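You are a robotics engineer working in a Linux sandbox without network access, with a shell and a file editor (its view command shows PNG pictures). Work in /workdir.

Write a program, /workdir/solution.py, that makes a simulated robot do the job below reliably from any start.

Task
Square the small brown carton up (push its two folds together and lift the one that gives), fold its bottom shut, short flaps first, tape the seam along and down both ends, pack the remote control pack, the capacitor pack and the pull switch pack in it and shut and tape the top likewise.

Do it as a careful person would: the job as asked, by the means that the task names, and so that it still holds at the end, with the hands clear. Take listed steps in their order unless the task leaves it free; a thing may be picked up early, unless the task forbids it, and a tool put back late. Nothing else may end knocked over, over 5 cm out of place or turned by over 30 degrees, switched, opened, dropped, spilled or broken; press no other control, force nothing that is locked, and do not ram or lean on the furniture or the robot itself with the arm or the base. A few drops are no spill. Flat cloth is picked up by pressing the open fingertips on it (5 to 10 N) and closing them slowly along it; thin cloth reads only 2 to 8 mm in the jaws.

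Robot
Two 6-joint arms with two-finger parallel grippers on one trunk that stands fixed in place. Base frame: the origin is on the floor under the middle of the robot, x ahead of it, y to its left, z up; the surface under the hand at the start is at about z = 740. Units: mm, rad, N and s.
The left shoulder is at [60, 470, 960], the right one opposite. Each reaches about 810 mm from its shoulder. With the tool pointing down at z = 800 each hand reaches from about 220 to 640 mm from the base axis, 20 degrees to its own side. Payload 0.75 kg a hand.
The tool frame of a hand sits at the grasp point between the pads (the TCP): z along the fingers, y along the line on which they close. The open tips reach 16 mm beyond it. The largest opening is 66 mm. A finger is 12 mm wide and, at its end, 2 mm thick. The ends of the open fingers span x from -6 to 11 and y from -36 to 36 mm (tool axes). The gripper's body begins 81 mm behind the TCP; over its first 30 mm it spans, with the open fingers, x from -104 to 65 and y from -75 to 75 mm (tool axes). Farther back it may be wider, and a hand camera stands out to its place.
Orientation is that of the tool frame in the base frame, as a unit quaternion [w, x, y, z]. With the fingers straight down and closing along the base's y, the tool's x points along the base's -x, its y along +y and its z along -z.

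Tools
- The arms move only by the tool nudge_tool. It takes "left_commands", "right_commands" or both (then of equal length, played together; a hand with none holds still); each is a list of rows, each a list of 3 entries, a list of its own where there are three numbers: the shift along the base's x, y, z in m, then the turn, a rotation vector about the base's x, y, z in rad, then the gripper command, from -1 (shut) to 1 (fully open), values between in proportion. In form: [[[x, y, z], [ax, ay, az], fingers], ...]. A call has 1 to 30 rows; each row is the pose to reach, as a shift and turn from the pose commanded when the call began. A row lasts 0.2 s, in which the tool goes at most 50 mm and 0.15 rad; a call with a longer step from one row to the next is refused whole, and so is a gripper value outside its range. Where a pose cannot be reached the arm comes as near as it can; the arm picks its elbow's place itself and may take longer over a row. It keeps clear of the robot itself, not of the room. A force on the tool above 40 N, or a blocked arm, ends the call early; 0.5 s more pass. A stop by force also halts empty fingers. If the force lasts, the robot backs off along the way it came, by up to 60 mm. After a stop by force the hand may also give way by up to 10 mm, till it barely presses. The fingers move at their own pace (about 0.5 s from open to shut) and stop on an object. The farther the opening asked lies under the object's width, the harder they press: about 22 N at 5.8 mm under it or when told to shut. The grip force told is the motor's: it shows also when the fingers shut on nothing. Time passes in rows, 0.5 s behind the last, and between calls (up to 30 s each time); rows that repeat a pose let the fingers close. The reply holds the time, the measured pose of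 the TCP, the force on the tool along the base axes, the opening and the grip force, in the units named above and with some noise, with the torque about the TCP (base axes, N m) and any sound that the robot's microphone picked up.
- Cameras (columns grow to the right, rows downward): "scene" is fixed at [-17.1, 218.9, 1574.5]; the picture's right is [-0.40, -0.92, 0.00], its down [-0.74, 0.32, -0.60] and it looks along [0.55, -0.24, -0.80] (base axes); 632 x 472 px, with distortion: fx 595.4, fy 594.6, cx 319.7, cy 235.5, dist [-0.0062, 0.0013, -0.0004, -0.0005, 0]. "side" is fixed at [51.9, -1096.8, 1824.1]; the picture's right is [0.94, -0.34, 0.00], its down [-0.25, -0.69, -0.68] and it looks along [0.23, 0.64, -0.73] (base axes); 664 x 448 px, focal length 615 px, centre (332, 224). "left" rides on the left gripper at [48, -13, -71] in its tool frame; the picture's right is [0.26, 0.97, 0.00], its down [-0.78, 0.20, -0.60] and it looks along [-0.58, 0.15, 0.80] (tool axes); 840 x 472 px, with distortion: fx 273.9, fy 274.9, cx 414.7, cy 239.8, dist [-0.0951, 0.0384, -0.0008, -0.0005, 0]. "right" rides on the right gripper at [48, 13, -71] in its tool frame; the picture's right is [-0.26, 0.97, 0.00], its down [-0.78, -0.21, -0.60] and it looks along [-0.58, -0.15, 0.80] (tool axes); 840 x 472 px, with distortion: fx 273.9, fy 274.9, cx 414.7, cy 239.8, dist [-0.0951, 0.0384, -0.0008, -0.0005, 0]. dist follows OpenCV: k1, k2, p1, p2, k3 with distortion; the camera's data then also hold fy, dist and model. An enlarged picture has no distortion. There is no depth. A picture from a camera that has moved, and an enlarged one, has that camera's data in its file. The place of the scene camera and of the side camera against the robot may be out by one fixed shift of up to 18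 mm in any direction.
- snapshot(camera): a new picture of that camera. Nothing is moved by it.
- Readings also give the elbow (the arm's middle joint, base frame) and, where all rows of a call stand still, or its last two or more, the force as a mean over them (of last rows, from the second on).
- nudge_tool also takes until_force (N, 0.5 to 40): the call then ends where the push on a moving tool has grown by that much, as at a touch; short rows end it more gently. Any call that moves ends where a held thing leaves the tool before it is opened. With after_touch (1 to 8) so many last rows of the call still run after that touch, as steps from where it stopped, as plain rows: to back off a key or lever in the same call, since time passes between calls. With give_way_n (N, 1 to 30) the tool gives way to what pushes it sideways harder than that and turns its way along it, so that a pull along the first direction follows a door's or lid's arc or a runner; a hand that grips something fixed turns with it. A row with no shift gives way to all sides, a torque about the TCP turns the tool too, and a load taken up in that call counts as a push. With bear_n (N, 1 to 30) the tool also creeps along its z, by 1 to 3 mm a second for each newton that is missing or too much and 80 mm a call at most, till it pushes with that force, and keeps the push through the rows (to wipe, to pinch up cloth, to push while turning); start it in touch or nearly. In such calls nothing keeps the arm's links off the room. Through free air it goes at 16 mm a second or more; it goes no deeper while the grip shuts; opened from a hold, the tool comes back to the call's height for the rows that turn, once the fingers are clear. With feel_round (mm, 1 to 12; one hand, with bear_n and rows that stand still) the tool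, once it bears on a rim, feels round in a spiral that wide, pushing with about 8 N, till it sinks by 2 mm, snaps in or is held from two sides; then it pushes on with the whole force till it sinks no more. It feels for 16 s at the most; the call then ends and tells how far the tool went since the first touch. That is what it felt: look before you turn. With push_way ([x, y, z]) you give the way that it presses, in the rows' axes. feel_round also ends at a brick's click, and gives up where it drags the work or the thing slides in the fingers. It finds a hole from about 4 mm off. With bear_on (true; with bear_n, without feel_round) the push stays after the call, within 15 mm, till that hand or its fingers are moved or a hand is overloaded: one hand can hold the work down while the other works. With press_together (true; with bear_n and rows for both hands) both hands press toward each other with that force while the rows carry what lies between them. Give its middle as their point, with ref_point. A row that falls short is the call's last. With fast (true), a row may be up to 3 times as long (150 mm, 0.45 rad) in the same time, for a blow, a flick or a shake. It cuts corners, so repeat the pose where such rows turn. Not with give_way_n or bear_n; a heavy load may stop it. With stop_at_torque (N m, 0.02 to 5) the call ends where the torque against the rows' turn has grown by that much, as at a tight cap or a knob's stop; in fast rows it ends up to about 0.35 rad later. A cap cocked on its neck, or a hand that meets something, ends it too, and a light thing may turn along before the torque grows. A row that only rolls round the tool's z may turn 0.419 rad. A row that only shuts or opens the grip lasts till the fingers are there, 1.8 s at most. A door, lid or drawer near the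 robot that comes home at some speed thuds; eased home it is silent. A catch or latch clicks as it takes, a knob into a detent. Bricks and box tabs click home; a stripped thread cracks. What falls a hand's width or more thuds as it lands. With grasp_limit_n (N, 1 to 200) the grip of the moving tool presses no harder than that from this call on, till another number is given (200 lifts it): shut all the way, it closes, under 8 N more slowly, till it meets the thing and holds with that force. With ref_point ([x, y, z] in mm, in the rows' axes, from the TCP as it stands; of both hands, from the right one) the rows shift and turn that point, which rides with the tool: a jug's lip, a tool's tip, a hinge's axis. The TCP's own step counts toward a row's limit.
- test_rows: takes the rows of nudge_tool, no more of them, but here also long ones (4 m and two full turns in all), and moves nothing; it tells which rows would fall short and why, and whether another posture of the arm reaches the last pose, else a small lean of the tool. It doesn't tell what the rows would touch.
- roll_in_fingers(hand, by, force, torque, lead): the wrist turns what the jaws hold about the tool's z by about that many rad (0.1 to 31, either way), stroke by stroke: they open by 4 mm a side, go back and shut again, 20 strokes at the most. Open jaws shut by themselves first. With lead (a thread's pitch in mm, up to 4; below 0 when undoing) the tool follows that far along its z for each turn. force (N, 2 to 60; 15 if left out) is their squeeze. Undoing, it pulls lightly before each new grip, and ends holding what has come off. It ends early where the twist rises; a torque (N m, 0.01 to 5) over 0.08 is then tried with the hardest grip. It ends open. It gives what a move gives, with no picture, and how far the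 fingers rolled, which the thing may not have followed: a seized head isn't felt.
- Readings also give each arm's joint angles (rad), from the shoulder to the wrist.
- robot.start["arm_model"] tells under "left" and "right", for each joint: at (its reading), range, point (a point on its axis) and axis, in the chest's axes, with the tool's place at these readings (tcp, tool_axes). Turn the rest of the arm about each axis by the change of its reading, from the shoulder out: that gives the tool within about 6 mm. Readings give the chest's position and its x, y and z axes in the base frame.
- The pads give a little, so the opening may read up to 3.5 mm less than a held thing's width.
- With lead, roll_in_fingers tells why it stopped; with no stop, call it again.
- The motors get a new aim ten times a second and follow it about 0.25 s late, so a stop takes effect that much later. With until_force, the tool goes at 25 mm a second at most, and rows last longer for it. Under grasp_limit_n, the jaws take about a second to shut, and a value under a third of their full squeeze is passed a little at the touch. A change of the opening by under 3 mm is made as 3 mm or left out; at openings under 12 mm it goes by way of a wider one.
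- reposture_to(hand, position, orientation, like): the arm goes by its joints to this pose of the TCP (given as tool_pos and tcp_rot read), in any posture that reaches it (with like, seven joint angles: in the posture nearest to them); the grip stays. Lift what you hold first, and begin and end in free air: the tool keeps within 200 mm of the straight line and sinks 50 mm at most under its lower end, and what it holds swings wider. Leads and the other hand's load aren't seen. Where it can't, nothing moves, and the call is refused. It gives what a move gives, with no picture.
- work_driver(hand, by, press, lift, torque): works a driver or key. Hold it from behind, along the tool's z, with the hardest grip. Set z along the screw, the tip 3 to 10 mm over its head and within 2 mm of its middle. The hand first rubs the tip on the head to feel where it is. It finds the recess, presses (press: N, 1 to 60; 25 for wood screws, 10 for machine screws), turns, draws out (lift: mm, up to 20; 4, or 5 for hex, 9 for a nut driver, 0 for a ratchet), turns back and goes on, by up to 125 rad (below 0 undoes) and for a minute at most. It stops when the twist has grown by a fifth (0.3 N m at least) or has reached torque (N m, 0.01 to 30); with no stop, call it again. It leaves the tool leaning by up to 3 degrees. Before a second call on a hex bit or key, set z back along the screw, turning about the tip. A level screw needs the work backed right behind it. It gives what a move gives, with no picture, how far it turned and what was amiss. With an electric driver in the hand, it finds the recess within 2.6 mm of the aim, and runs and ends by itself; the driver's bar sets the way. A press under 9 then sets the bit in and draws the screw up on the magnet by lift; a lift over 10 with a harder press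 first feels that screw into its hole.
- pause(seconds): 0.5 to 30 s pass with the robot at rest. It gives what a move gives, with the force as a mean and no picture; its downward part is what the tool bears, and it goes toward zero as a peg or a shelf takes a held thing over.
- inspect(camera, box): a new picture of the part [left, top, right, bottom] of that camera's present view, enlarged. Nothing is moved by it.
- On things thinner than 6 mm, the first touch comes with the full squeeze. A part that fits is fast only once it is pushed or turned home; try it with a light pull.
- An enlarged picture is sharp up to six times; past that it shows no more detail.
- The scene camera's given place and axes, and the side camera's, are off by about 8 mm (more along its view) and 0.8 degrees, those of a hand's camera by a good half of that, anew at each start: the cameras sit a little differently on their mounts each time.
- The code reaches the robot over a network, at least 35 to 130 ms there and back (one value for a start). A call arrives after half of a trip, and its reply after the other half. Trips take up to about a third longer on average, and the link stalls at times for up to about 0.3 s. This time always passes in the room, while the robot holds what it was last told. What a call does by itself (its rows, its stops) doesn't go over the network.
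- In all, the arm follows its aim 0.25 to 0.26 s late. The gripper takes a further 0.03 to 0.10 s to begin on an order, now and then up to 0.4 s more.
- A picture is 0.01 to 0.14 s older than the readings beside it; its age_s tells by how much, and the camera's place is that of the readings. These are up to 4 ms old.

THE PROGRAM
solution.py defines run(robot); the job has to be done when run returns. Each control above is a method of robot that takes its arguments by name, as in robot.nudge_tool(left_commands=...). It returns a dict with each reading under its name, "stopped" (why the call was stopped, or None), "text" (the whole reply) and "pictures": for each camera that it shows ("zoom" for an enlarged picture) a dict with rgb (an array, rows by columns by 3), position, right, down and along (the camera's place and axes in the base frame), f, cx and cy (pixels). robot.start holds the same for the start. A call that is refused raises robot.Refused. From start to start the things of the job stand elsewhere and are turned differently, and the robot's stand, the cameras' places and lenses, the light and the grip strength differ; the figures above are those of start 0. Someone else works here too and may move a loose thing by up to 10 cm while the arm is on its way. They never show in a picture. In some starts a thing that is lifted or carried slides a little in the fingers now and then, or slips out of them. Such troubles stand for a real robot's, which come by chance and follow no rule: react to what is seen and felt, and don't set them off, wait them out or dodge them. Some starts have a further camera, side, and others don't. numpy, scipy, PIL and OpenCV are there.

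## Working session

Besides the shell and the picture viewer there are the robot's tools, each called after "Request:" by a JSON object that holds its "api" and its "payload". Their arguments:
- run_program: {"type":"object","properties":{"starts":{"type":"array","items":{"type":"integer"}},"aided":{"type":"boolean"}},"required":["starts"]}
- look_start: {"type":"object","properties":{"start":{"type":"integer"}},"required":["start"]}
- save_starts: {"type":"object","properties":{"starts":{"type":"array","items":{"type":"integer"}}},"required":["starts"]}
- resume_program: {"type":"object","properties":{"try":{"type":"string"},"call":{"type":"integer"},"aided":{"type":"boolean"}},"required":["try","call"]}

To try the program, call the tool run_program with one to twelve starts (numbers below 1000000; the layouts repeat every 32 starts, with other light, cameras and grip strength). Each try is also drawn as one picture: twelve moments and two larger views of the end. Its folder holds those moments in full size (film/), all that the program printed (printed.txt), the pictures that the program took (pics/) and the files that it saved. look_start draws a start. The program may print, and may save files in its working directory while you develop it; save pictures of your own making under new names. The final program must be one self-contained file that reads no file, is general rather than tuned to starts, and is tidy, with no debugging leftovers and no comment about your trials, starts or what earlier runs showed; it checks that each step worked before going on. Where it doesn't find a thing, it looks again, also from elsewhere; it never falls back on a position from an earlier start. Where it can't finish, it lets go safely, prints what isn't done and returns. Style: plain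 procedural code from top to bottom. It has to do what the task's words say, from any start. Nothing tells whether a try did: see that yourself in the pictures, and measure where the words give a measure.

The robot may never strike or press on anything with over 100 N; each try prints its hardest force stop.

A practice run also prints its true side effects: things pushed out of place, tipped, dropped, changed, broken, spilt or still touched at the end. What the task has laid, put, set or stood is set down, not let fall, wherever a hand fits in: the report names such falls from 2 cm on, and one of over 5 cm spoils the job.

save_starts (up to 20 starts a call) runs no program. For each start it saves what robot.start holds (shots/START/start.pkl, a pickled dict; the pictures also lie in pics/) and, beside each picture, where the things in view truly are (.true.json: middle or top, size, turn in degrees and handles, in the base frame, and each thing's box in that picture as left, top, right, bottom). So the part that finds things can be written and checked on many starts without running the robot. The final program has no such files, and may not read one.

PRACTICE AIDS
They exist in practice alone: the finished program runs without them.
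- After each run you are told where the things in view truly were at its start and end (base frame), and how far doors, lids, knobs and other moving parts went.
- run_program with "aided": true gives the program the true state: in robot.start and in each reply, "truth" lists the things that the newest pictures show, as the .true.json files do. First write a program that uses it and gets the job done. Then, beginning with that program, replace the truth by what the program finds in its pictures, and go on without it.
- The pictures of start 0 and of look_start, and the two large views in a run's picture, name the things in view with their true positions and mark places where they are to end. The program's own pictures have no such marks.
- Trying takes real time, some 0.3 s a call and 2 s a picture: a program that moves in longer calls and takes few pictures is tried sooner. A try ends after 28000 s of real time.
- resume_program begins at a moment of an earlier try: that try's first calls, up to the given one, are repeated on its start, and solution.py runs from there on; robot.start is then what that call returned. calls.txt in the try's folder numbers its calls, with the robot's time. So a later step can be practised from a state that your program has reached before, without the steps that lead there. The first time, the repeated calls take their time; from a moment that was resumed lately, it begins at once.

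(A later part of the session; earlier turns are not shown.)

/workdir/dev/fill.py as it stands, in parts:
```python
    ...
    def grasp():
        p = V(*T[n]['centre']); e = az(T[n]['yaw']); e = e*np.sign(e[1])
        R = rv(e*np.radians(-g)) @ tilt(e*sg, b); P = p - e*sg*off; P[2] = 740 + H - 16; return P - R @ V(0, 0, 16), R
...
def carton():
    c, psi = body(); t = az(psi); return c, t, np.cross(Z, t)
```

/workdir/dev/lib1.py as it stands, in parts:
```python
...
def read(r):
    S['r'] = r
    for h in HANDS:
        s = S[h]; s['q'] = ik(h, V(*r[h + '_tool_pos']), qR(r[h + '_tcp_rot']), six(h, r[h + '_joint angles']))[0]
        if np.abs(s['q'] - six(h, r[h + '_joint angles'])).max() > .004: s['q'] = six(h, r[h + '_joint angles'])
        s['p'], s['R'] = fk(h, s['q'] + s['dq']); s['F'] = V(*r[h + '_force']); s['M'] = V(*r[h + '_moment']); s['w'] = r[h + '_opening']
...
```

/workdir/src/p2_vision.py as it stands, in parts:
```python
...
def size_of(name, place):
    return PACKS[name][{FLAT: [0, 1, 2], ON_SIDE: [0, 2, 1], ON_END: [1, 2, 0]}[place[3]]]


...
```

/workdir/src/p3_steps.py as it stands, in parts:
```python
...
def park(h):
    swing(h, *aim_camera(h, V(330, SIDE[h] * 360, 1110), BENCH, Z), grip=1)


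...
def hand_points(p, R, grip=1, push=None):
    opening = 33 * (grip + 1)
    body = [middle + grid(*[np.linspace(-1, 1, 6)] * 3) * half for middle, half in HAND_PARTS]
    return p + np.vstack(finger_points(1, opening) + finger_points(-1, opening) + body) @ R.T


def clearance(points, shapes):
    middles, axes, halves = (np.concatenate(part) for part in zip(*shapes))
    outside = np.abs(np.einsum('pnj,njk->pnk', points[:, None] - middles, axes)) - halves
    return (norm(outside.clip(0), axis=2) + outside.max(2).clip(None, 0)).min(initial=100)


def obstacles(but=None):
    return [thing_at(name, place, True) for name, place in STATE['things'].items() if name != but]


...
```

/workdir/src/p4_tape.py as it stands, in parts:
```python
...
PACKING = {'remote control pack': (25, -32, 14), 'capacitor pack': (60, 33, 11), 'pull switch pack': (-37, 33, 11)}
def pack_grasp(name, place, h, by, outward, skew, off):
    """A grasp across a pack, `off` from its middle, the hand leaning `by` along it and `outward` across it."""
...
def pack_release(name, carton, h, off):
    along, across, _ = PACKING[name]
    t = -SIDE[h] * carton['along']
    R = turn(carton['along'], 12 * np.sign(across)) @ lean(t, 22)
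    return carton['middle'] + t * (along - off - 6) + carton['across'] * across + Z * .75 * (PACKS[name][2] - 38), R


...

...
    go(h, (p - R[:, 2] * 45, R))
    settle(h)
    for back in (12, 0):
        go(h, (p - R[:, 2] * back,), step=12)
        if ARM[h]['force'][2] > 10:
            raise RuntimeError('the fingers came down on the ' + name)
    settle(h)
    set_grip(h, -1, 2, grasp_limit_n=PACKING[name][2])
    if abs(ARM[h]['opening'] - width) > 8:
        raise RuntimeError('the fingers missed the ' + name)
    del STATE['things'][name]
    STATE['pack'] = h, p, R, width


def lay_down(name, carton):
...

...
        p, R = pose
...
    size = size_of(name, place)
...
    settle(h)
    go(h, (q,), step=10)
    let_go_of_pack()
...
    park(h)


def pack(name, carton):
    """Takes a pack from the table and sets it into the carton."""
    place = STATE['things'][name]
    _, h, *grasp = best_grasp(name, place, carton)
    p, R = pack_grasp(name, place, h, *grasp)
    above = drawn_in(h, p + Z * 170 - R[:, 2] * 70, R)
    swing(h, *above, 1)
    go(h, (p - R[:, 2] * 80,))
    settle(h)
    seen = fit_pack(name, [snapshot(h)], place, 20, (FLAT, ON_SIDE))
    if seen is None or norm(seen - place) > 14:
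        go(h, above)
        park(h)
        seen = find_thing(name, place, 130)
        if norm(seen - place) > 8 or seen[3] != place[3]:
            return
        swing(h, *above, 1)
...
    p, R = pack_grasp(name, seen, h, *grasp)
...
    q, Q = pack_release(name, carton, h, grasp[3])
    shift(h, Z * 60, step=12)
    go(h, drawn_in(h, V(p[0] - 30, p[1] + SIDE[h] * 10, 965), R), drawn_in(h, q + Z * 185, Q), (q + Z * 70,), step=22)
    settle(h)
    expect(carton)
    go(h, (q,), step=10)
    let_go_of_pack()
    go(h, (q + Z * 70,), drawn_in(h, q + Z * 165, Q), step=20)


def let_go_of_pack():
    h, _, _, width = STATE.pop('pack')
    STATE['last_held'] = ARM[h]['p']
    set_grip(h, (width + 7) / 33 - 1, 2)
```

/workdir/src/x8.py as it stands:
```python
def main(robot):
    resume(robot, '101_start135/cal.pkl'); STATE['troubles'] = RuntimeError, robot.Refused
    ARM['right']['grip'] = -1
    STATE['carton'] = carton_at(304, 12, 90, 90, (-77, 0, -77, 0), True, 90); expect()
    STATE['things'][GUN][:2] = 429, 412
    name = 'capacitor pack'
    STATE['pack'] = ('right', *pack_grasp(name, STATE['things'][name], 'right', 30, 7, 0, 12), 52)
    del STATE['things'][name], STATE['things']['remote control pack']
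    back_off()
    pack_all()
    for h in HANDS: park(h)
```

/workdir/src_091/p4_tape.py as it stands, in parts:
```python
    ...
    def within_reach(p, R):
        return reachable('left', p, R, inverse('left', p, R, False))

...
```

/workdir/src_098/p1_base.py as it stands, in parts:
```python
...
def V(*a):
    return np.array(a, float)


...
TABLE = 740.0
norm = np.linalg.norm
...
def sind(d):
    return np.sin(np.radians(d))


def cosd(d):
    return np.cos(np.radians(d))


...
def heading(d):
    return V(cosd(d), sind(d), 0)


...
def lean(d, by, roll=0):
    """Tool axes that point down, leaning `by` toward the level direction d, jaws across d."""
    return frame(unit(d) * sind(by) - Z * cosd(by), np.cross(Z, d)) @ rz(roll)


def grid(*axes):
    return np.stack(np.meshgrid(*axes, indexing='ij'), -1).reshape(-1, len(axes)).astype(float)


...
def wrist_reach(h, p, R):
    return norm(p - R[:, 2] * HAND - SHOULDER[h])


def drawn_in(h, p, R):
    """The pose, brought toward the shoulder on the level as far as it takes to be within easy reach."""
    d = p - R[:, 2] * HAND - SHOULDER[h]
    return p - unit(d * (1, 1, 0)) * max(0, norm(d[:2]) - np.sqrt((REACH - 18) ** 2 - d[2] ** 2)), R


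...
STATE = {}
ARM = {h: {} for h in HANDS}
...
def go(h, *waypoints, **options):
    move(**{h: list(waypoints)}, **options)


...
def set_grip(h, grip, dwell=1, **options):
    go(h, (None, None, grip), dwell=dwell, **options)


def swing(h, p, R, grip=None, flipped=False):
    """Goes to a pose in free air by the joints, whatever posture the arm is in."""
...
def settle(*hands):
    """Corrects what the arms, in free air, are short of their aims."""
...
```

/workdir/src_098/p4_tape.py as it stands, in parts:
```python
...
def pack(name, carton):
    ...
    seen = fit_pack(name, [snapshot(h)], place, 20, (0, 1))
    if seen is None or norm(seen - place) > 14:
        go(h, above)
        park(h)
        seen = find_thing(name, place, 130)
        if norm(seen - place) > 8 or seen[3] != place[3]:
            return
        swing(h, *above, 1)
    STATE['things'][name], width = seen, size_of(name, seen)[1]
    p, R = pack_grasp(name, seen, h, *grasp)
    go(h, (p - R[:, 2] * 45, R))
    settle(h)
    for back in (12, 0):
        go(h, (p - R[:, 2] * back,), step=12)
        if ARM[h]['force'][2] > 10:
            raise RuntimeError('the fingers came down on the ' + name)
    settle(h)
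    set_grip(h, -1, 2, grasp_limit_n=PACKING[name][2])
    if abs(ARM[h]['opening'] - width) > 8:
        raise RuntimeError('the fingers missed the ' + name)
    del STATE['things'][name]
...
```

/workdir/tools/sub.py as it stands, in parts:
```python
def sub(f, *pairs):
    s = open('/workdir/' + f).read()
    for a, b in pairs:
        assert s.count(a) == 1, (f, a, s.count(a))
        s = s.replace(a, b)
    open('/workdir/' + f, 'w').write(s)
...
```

View /workdir/runs/102_start135/film.png

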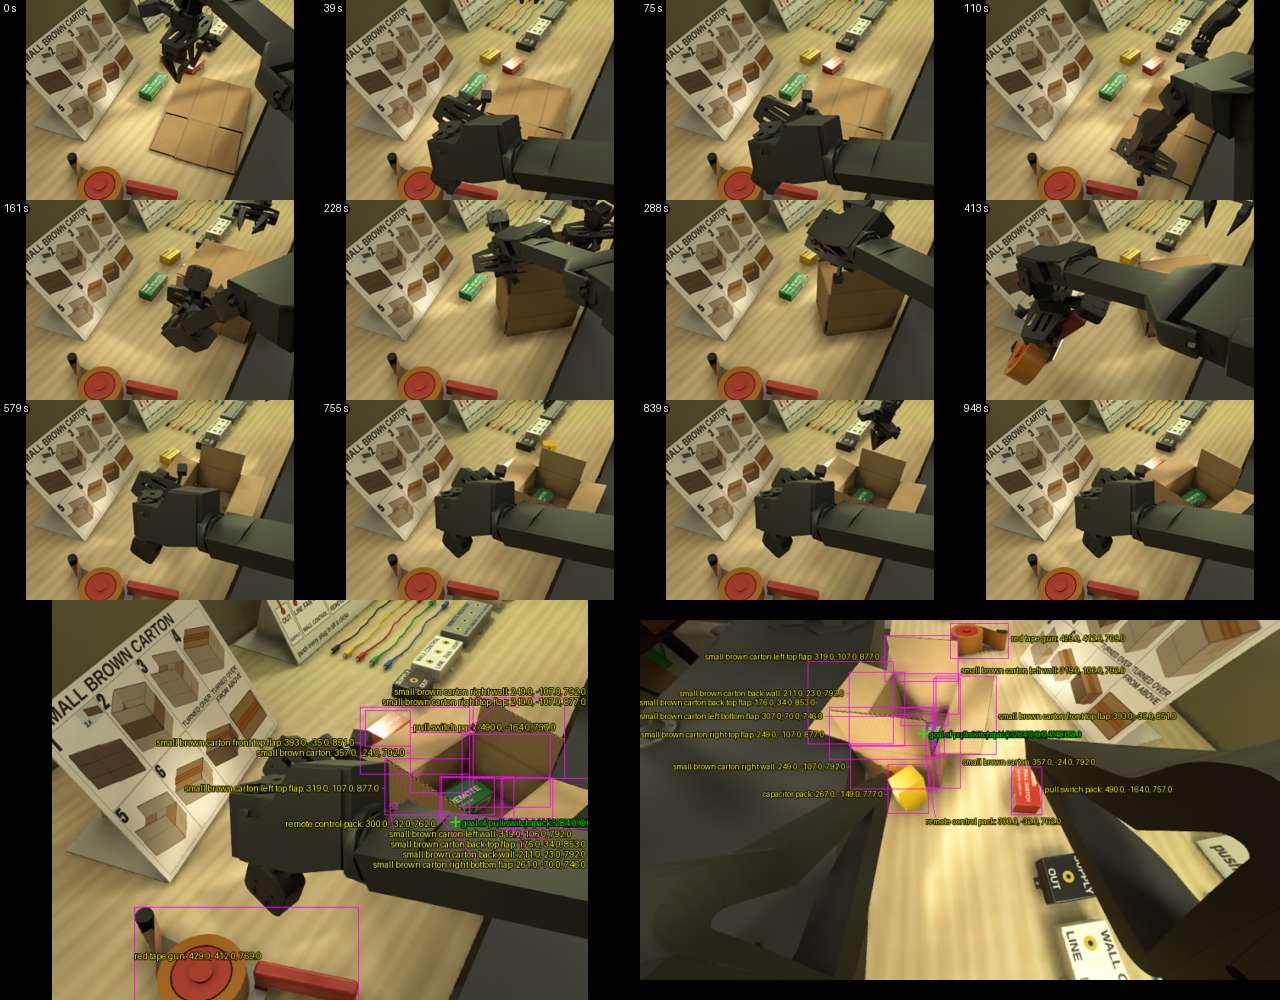

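```bash
cd /workdir; cat > /tmp/e.py <<'E'
exec(open('/workdir/tools/sub.py').read())
s=open('src/p4_tape.py').read()
a=s.index('def lay_down'); b=s.index('def pack(name, carton)')
new='''def grip_pack(name, h, p, R, width):
    go(h, (p - R[:, 2] * 45, R))
    settle(h)
    for back in (12, 0):
        go(h, (p - R[:, 2] * back,), step=12)
        if ARM[h]['force'][2] > 10:
            raise RuntimeError('the fingers came down on the ' + name)
    settle(h)
    set_grip(h, -1, 2, grasp_limit_n=PACKING[name][2])
    if abs(ARM[h]['opening'] - width) > 8:
        raise RuntimeError('the fingers missed the ' + name)
    del STATE['things'][name]
    STATE['pack'] = h, p, R, width


def lay_down(name, carton):
    """Takes a pack that stands on end by its top and tips it on the table, well past its balance."""
    def hold(spot, yaw, tipped, thick):
        height = (size[2] - 20) * cosd(tipped) + thick / 2 * sind(tipped)
        return V(*spot, TABLE + height), lean(heading(yaw), 55 - tipped)

    def merit(pose, *more_points):
        p, R = pose
        room = clearance(np.vstack([hand_points(p, R), hand_points(p + Z * 70, R), *more_points]), others)
        too_far = max(0, wrist_reach(h, p + Z * 50, R) - 580) + 100 * (not within_reach(h, p, R))
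        return min(room, 20) - too_far - norm(p[:2] - place[:2]) / 15
    h, place, others = 'right', STATE['things'][name], obstacles(name) + [carton['shape']]
    size = size_of(name, place)
    side = max(range(4), key=lambda k: merit(hold(place[:2], place[2] + 90 * k, 0, 0)) + 4 * (k % 2))
    p, R = hold(place[:2], place[2] + 90 * side, 0, 0)
    laid = grid((-30, 0, 30), np.linspace(-.6, .6, 5) * size[2], [-25])
    ends = [hold(place[:2] + d, 80, 60, size[side % 2]) for d in grid(range(-140, 1, 20), range(-100, 61, 20))]
    q, Q = max(ends, key=lambda end: merit(end, end[0] + laid))
    swing(h, *drawn_in(h, p + Z * 170 - R[:, 2] * 45, R), 1)
    grip_pack(name, h, p, R, size[1 - side % 2])
    go(h, (p + Z * 50,), (q + Z * 50, Q), step=12)
    settle(h)
    go(h, (q,), step=10)
    let_go_of_pack()
    go(h, (q + Z * 50, Q, 1), drawn_in(h, q + Z * 170, Q), step=20)
    park(h)


'''
s=s[:a]+new+s[b:]
a=s.index("    go(h, (p - R[:, 2] * 45, R))", s.index('def pack(name, carton)')); b=s.index("    q, Q = pack_release(name, carton, h, grasp[3])")
s=s[:a]+"    grip_pack(name, h, *pack_grasp(name, seen, h, *grasp), size_of(name, seen)[1])\n    p, R = ARM[h]['aim_p'], ARM[h]['aim_R']\n"+s[b:]
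open('src/p4_tape.py','w').write(s)
sub('src/p4_tape.py',("""    STATE['things'][name], width = seen, size_of(name, seen)[1]
    p, R = pack_grasp(name, seen, h, *grasp)
    grip_pack(name, h, *pack_grasp(name, seen, h, *grasp), size_of(name, seen)[1])
    p, R = ARM[h]['aim_p'], ARM[h]['aim_R']
""","""    STATE['things'][name] = seen
    p, R = pack_grasp(name, seen, h, *grasp)
    grip_pack(name, h, p, R, size_of(name, seen)[1])
"""))
E
python3 /tmp/e.py; sed -n '/^def pack(name/,$p' src/p4_tape.py; tools/b.sh src/dev1.py src/x8.py; awk 'length>120' src/p[0-9]_*.py
```

```text
def pack(name, carton):
    """Takes a pack from the table and sets it into the carton."""
    place = STATE['things'][name]
    _, h, *grasp = best_grasp(name, place, carton)
    p, R = pack_grasp(name, place, h, *grasp)
    above = drawn_in(h, p + Z * 170 - R[:, 2] * 70, R)
    swing(h, *above, 1)
    go(h, (p - R[:, 2] * 80,))
    settle(h)
    seen = fit_pack(name, [snapshot(h)], place, 20, (FLAT, ON_SIDE))
    if seen is None or norm(seen - place) > 14:
        go(h, above)
        park(h)
        seen = find_thing(name, place, 130)
        if norm(seen - place) > 8 or seen[3] != place[3]:
            return
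        swing(h, *above, 1)
    STATE['things'][name] = seen
    p, R = pack_grasp(name, seen, h, *grasp)
    grip_pack(name, h, p, R, size_of(name, seen)[1])
    q, Q = pack_release(name, carton, h, grasp[3])
    shift(h, Z * 60, step=12)
    go(h, drawn_in(h, V(p[0] - 30, p[1] + SIDE[h] * 10, 965), R), drawn_in(h, q + Z * 185, Q), (q + Z * 70,), step=22)
    settle(h)
    expect(carton)
    go(h, (q,), step=10)
    let_go_of_pack()
    go(h, (q + Z * 70,), drawn_in(h, q + Z * 165, Q), step=20)


def let_go_of_pack():
    h, _, _, width = STATE.pop('pack')
    STATE['last_held'] = ARM[h]['p']
    set_grip(h, (width + 7) / 33 - 1, 2)
ok
```

Request:
{"api": "resume_program", "payload": {"try": "098_start135", "call": 358, "aided": true}}

```text
start 135: the program ran to its end; ended at 787 s after 90 calls; force stops 0; side effects: none; picture: runs/103_start135/film.png
truly, at the start (base frame, mm): small brown carton middle [332.0, 122.0, 742.0], turned -79.0 degrees; remote control pack middle [564.0, 16.0, 755.0], turned -88.0 degrees; small brown carton inside top [288.0, 114.0, 818.0], turned -79.0 degrees; capacitor pack middle [598.0, -169.0, 759.0], turned -100.0 degrees; pull switch pack middle [490.0, -164.0, 757.0], turned -102.0 degrees; small brown carton right wall middle [366.0, -60.0, 744.0], turned to 2.0 degrees (shut 90.0, open 0.0); small brown carton right bottom flap middle [283.0, -75.0, 744.0], turned to -0.0 degrees (shut 90.0, open 0.0); small brown carton back wall middle [360.0, -25.0, 751.0], turned to 178.0 degrees (shut 90.0, open 0.0); small brown carton back bottom flap middle [272.0, -41.0, 751.0], turned to 0.0 degrees (shut 90.0, open 0.0); small brown carton left top flap middle [409.0, 172.0, 748.0], turned to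 0.0 degrees (shut 90.0, open 0.0); small brown carton left wall middle [326.0, 157.0, 748.0], turned to 2.0 degrees (shut 90.0, open 0.0); small brown carton right top flap middle [450.0, -44.0, 744.0], turned to -0.0 degrees (shut 90.0, open 0.0); small brown carton front top flap middle [419.0, 138.0, 742.0], turned to 0.0 degrees (shut 90.0, open 0.0); small brown carton back top flap middle [447.0, -9.0, 751.0], turned to 0.0 degrees (shut 90.0, open 0.0); small brown carton left bottom flap middle [242.0, 141.0, 748.0], turned to 0.0 degrees (shut 90.0, open 0.0); small brown carton front bottom flap middle [245.0, 106.0, 742.0], turned to 0.0 degrees (shut 90.0, open 0.0)
truly, at the end (base frame, mm): small brown carton middle [369.0, 8.0, 792.0], turned -89.0 degrees; remote control pack middle [325.0, -16.0, 762.0], turned -92.0 degrees; small brown carton inside top [292.0, 7.0, 748.0], turned -89.0 degrees; capacitor pack middle [261.0, 61.0, 766.0], turned 90.0 degrees; pull switch pack middle [257.0, -31.0, 764.0], turned -93.0 degrees; small brown carton left top flap middle [291.0, 119.0, 877.0], turned to -1.4 degrees (shut 90.0, open 0.0); small brown carton right top flap middle [294.0, -106.0, 877.0], turned to -1.5 degrees (shut 90.0, open 0.0); red tape gun middle [429.0, 412.0, 769.0], turned 18.0 degrees; small brown carton left wall middle [291.0, 118.0, 792.0], turned to 89.3 degrees (shut 90.0, open 0.0); small brown carton right wall middle [294.0, -105.0, 792.0], turned to 89.3 degrees (shut 90.0, open 0.0); small brown carton front top flap middle [406.0, 9.0, 851.0], turned to -78.7 degrees (shut 90.0, open 0.0); small brown carton left bottom flap middle [292.0, 80.0, 746.0], turned to 89.9 degrees (shut 90.0, open 0.0); small brown carton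 right bottom flap middle [293.0, -67.0, 746.0], turned to 89.9 degrees (shut 90.0, open 0.0); small brown carton back top flap middle [178.0, 4.0, 852.0], turned to -76.0 degrees (shut 90.0, open 0.0); blue plug middle [604.0, -408.0, 746.0], turned 179.0 degrees; small brown carton back wall middle [215.0, 5.0, 792.0], turned to 90.7 degrees (shut 90.0, open 0.0)
truly, parts that move: small brown carton right wall turns from 90 (shut) to 0 (open) degrees: 2 at the start, 2 to 135 on the way, 89.3 at the end; small brown carton right bottom flap turns from 90 (shut) to 0 (open) degrees: -0 at the start, -2.8 to 141.4 on the way, 89.9 at the end; small brown carton back wall turns from 90 (shut) to 0 (open) degrees: 178 at the start, 45 to 178 on the way, 90.7 at the end; small brown carton back bottom flap turns from 90 (shut) to 0 (open) degrees: 0 at the start, 0 to 90.4 on the way, 90.2 at the end; small brown carton left top flap turns from 90 (shut) to 0 (open) degrees: 0 at the start, -2 to 0 on the way, -1.4 at the end; small brown carton left wall turns from 90 (shut) to 0 (open) degrees: 2 at the start, 2 to 135 on the way, 89.3 at the end; small brown carton right top flap turns from 90 (shut) to 0 (open) degrees: -0 at the start, -4.5 to -0 on the way, -1.5 at the end; small brown carton front top flap turns from 90 (shut) to 0 (open) degrees: 0 at the start, -133.7 to 1.9 on the way, -78.7 at the end
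```

```bash
cd /workdir; cat runs/103_start135/log.txt; grep lay_down runs/103_start135/trace.txt | cut -c1-90
rm -rf src_103; cp -r src src_103
```

```text
01 back_off call 43 t 68
    carton [307 12 88 92 -80 -1 -71 -2] m0.71
    in carton True [-24 -23 -30]
    in carton False [-183 -274 -15]
    in carton False [-183 -274 -15]
    found capa [574 -182 169 2] true [574 -181 777] 82 t90
02 lay_down call 65 t 686 capacitor pack
    in carton False [-246 -274 -33]
    in carton False [-246 -274 -33]
    found capa [571 -243 81 0] true [571 -243 759] 81 t180
03 pack call 87 t 719 capacitor pack
    carton [301 12 88 92 -81 -1 -72 -1] m0.75
    in carton True [54 36 -26]
04 pack call 110 t 752 pull switch pack
    carton [295 7 90 93 -79 -1 -73 0] m0.79
    in carton True [-38 37 -28]
END call 133 t 787 real 113
66 689 lay_down+18 r[567 -219 993] F[-6 -2 0] w66 c[308 12 89 91 -79 -1 -76 -1] z792
67 691 lay_down+19 r[566 -218 823] F[-5 -2 3] w66 c[308 12 89 91 -79 -1 -76 -1] z792
68 692 lay_down+19 r[567 -218 820] F[-5 -2 2] w66 c[308 12 89 91 -79 -1 -76 -1] z792
69 693 lay_down+19 r[574 -191 803] F[-5 -2 2] w66 c[308 12 89 91 -79 -1 -76 -1] z792
70 694 lay_down+19 r[576 -181 797] F[-4 -1 3] w66 c[308 12 89 91 -79 -1 -76 -1] z792
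71 695 lay_down+19 r[574 -182 794] F[1 0 2] w66 c[308 12 89 91 -79 -1 -76 -1] z792
72 697 lay_down+19 r[574 -182 792] F[1 0 3] w52 c[308 12 89 91 -79 -1 -76 -1] z792
73 701 lay_down+20 r[573 -239 834] F[-8 -6 -1] w52 c[308 12 89 91 -79 -1 -76 -1] z792
74 702 lay_down+21 r[574 -242 834] F[-9 -4 -1] w52 c[308 12 89 91 -79 -1 -76 -1] z792
75 703 lay_down+22 r[572 -243 784] F[1 1 4] w52 c[308 12 89 91 -79 -1 -76 -1] z792
76 705 lay_down+23 r[572 -243 783] F[1 0 2] w59 c[308 12 89 91 -79 -1 -76 -1] z792
77 707 lay_down+24 r[550 -251 946] F[2 2 -4] w66 c[308 12 89 91 -79 -1 -76 -1] z792
78 710 lay_down+25 r[335 -316 1038] F[4 0 0] w66 c[308 12 89 91 -79 -1 -76 -1] z792
```

```bash
cd /workdir; cat tools/dall.sh; timeout 550 tools/dall.sh 2>&1 | cut -c1-170 | tail -30; cat src/p[0-9]_*.py > solution.py; python3 -m py_compile solution.py && cp solution.py final_104.py; grep -c DEV solution.py; wc -l solution.py
```

```text
#!/bin/bash
cd /workdir; (OMP_NUM_THREADS=1 python3 tools/dry2.py 0 1 2 3 4 5 6 7 8 9 10 11 24 "$@" > /tmp/d1.txt &  OMP_NUM_THREADS=1 python3 tools/dry2.py 12 13 14 15 16 17 18 19 20 21 22 23 "$@" > /tmp/d2.txt; wait); grep -hv " time " /tmp/d1.txt; echo; grep -hv " time " /tmp/d2.txt
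Stopped: the fingers missed the remote control pack. Not done: pack the three packs, shut and tape its top.
While taking the hands away: No active exception to reraise
While taking the hands away: No active exception to reraise
While trying to pack the remote control pack: the fingers missed the remote control pack
Stopped: the fingers missed the remote control pack. Not done: pack the three packs, shut and tape its top.
While taking the hands away: No active exception to reraise
While taking the hands away: No active exception to reraise
While trying to pack the remote control pack: the fingers missed the remote control pack
Stopped: the fingers missed the remote control pack. Not done: pack the three packs, shut and tape its top.
While taking the hands away: No active exception to reraise
While taking the hands away: No active exception to reraise
While trying to pack the remote control pack: the fingers missed the remote control pack
Stopped: the fingers missed the remote control pack. Not done: pack the three packs, shut and tape its top.
While taking the hands away: No active exception to reraise
While taking the hands away: No active exception to reraise
slide_flat:191 < square_up:65                rD 17@20
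slide_flat:194 < square_up:65                rD 17@20
slide_flat:195 < square_up:65                rD 17@20
open_carton:232 < square_up:66               tab -0@12 things 11@21
open_carton:237 < square_up:66               tab 1@14
open_carton:238 < square_up:66               tab -0@12 things 11@21
open_carton:242 < square_up:66               tab -0@12 things 10@21
open_carton:245 < square_up:66               tab 5@23
open_carton:247 < square_up:66               tab 5@15
see_carton:89 < shut_and_tape:93             CART 15@23
take_gun:84 < tape:89                        tab 7@12 things 10@21
take_gun:86 < tape:89                        tab 7@12 things 10@21
tape_along:289 < run_tape:331                gap 24@15
grip_pack:421 < pack:479                     tab 4@17 things 2@19
grip_pack:425 < pack:479                     tab 4@18 things 3@19
0
2023 solution.py
```

```bash
cd /workdir; grep -n "opening" tools/dry2.py | cut -c1-260
```

```text
27:        P = {h: body(h, A[h], ARM[h]['opening']) for h in HANDS}
50:        a, g, push = rows[h][-1]; land(h, a, grip=g, push=push); ARM[h]['opening'] = 33*(g+1)
51:        if g == -1 and ('take_gun' in s or 'gun' in STATE and h == 'left'): ARM[h]['opening'] = 18
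52:        if g == -1 and s.startswith('pack:'): ARM[h]['opening'] = 49
```

```bash
cd /workdir; sed -i "s/s.startswith('pack:')/s.startswith('grip_pack:')/" tools/dry2.py; timeout 570 tools/dall.sh 2>&1 | cut -c1-150 | grep -i "stopped\|while\|pack" | head -30; grep -h " time " /tmp/d1.txt /tmp/d2.txt | cut -c1-170 | head -30
```

```text
grip_pack:421 < pack:479                     tab 4@11 things 10@2
grip_pack:425 < pack:479                     tab 4@11 things 10@2
grip_pack:421 < pack:479                     tab 4@17 rD 17@20 rlim 3@20 things -0@18
grip_pack:425 < pack:479                     tab 4@18 rD 17@20 rlim 3@20 things -0@18
pack:481 < pack_it:125                       rD 17@20 things 10@18
0 time 876 pics 54 turn  tape None  T[333  20  41] [362  -5]4.0r37/13/12/10 [362  -5]12.0r22/0/0/12 [362  -5]12.0r22/0/0/-20 T[354   0  42]
1 time 901 pics 56 turn  tape None  T[333  20  41] [300  10]11.0r22/7/0/10 [300  10]12.0r22/0/0/12 [300  10]12.0r22/0/0/-20 T[354   0  42]
2 time 900 pics 56 turn  tape None  T[328   5  39] [330  10]12.0r22/0/0/10 [330  10]7.0r22/0/0/12 [330  10]12.0r22/0/0/-20 T[354   0  42]
3 time 903 pics 56 turn  tape None  T[333  20  41] [330  10]10.0r30/7/0/10 [330  10]12.0r22/0/0/12 [330  10]12.0r22/0/0/-20 T[354   0  42]
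4 time 899 pics 56 turn  tape None  T[333  20  41] [330  10]9.0r37/0/12/10 [330  10]9.0r22/13/0/12 [330  10]12.0r22/0/0/-20 T[354   0  42]
5 time 900 pics 56 turn  tape None  T[333  20  41] [300  70]12.0r22/0/0/10 [300  70]12.0r22/0/0/12 [300  70]12.0r22/0/0/-20 T[354   0  42]
6 time 926 pics 58 turn  tape None  T[333  20  41] [330  70]7.0r30/7/0/34 [330  10]12.0r22/0/0/12 [330  10]12.0r22/0/0/-20 T[354   0  42]
7 time 924 pics 58 turn  tape None  T[333  20  41] [300 -20]9.0l37/0/12/10 [300 -20]12.0r22/0/0/12 [330  10]12.0r22/0/0/-20 T[354   0  42]
8 time 903 pics 56 turn  tape None  T[333  20  41] [330  40]10.0r30/7/0/10 [330  40]12.0r22/0/0/12 [330  40]12.0r22/0/0/-20 T[354   0  42]
9 time 899 pics 56 turn  tape None  T[333  20  41] [300  10]11.0r22/0/0/10 [300  10]12.0r22/0/0/12 [300  10]12.0r22/0/0/-20 T[354   0  42]
10 time 899 pics 56 turn  tape None  T[333  20  41] [300  10]9.0l37/0/12/10 [300  10]12.0r22/0/0/12 [300  10]12.0r22/0/0/-20 T[354   0  42]
11 time 902 pics 56 turn  tape None  T[333  20  41] [330  10]7.0l37/13/12/10 [330  10]10.0r30/0/12/12 [330  10]12.0r22/0/0/-20 T[354   0  42]
24 time 900 pics 56 turn  tape None  T[333  20  41] [300  10]9.0r37/0/12/10 [300  10]12.0r22/0/0/12 [300  10]12.0r22/0/0/-20 T[354   0  42]
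12 time 901 pics 56 turn  tape None  T[333  20  41] [330  40]11.0r30/0/0/10 [330  40]9.0r22/13/0/12 [330  40]12.0r22/0/0/-20 T[354   0  42]
13 time 876 pics 54 turn  tape None  T[330  10  40] [362 -40]9.0r22/13/0/10 [362 -40]10.0r22/0/0/12 [362 -40]12.0r22/0/0/-20 T[354   0  42]
14 time 903 pics 56 turn  tape None  T[333  20  41] [300  70]12.0r22/0/0/10 [300  70]12.0r22/0/0/12 [300  70]12.0r22/0/0/-20 T[354   0  42]
15 time 875 pics 54 turn  tape None  T[328   5  39] [362 -40]12.0r22/0/0/10 [362 -40]1.0r22/0/0/12 [362 -40]12.0r22/0/0/-20 T[354   0  42]
16 time 899 pics 56 turn  tape None  T[333  20  41] [300  10]8.0l37/13/0/10 [300  10]12.0r22/0/0/12 [300  10]12.0r22/0/0/-20 T[354   0  42]
17 time 901 pics 56 turn  tape None  T[333  20  41] [330  10]5.0r37/13/12/22 [330  10]9.0r22/13/0/12 [330  10]12.0r22/0/0/-20 T[354   0  42]
18 time 872 pics 54 turn  tape None  T[333  20  41] [362 -15]4.0r37/13/12/10 [362 -15]0.0r30/0/0/12 [362 -15]12.0r22/0/0/-20 T[354   0  42]
19 time 878 pics 54 turn  tape None  T[333  20  41] [362   0]7.0r37/7/12/10 [362   0]11.0r22/7/0/12 [362   0]12.0r22/0/0/-20 T[354   0  42]
20 time 903 pics 56 turn  tape None  T[333  20  41] [330  10]6.0l37/13/12/22 [330  10]0.0r37/0/12/12 [330  10]11.0r30/0/0/-20 T[354   0  42]
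21 time 873 pics 54 turn  tape None  T[333  20  41] [362   0]4.0r37/13/12/22 [362   0]9.0r22/13/0/12 [362   0]12.0r22/0/0/-20 T[354   0  42]
22 time 900 pics 56 turn  tape None  T[333  20  41] [300  10]5.0r37/13/12/22 [300  10]12.0r22/0/0/12 [300  10]12.0r22/0/0/-20 T[354   0  42]
23 time 878 pics 54 turn  tape None  T[326   0  38] [362 -40]12.0r22/0/0/10 [362 -40]12.0r22/0/0/12 [362 -40]12.0r22/0/0/-20 T[354   0  42]
```

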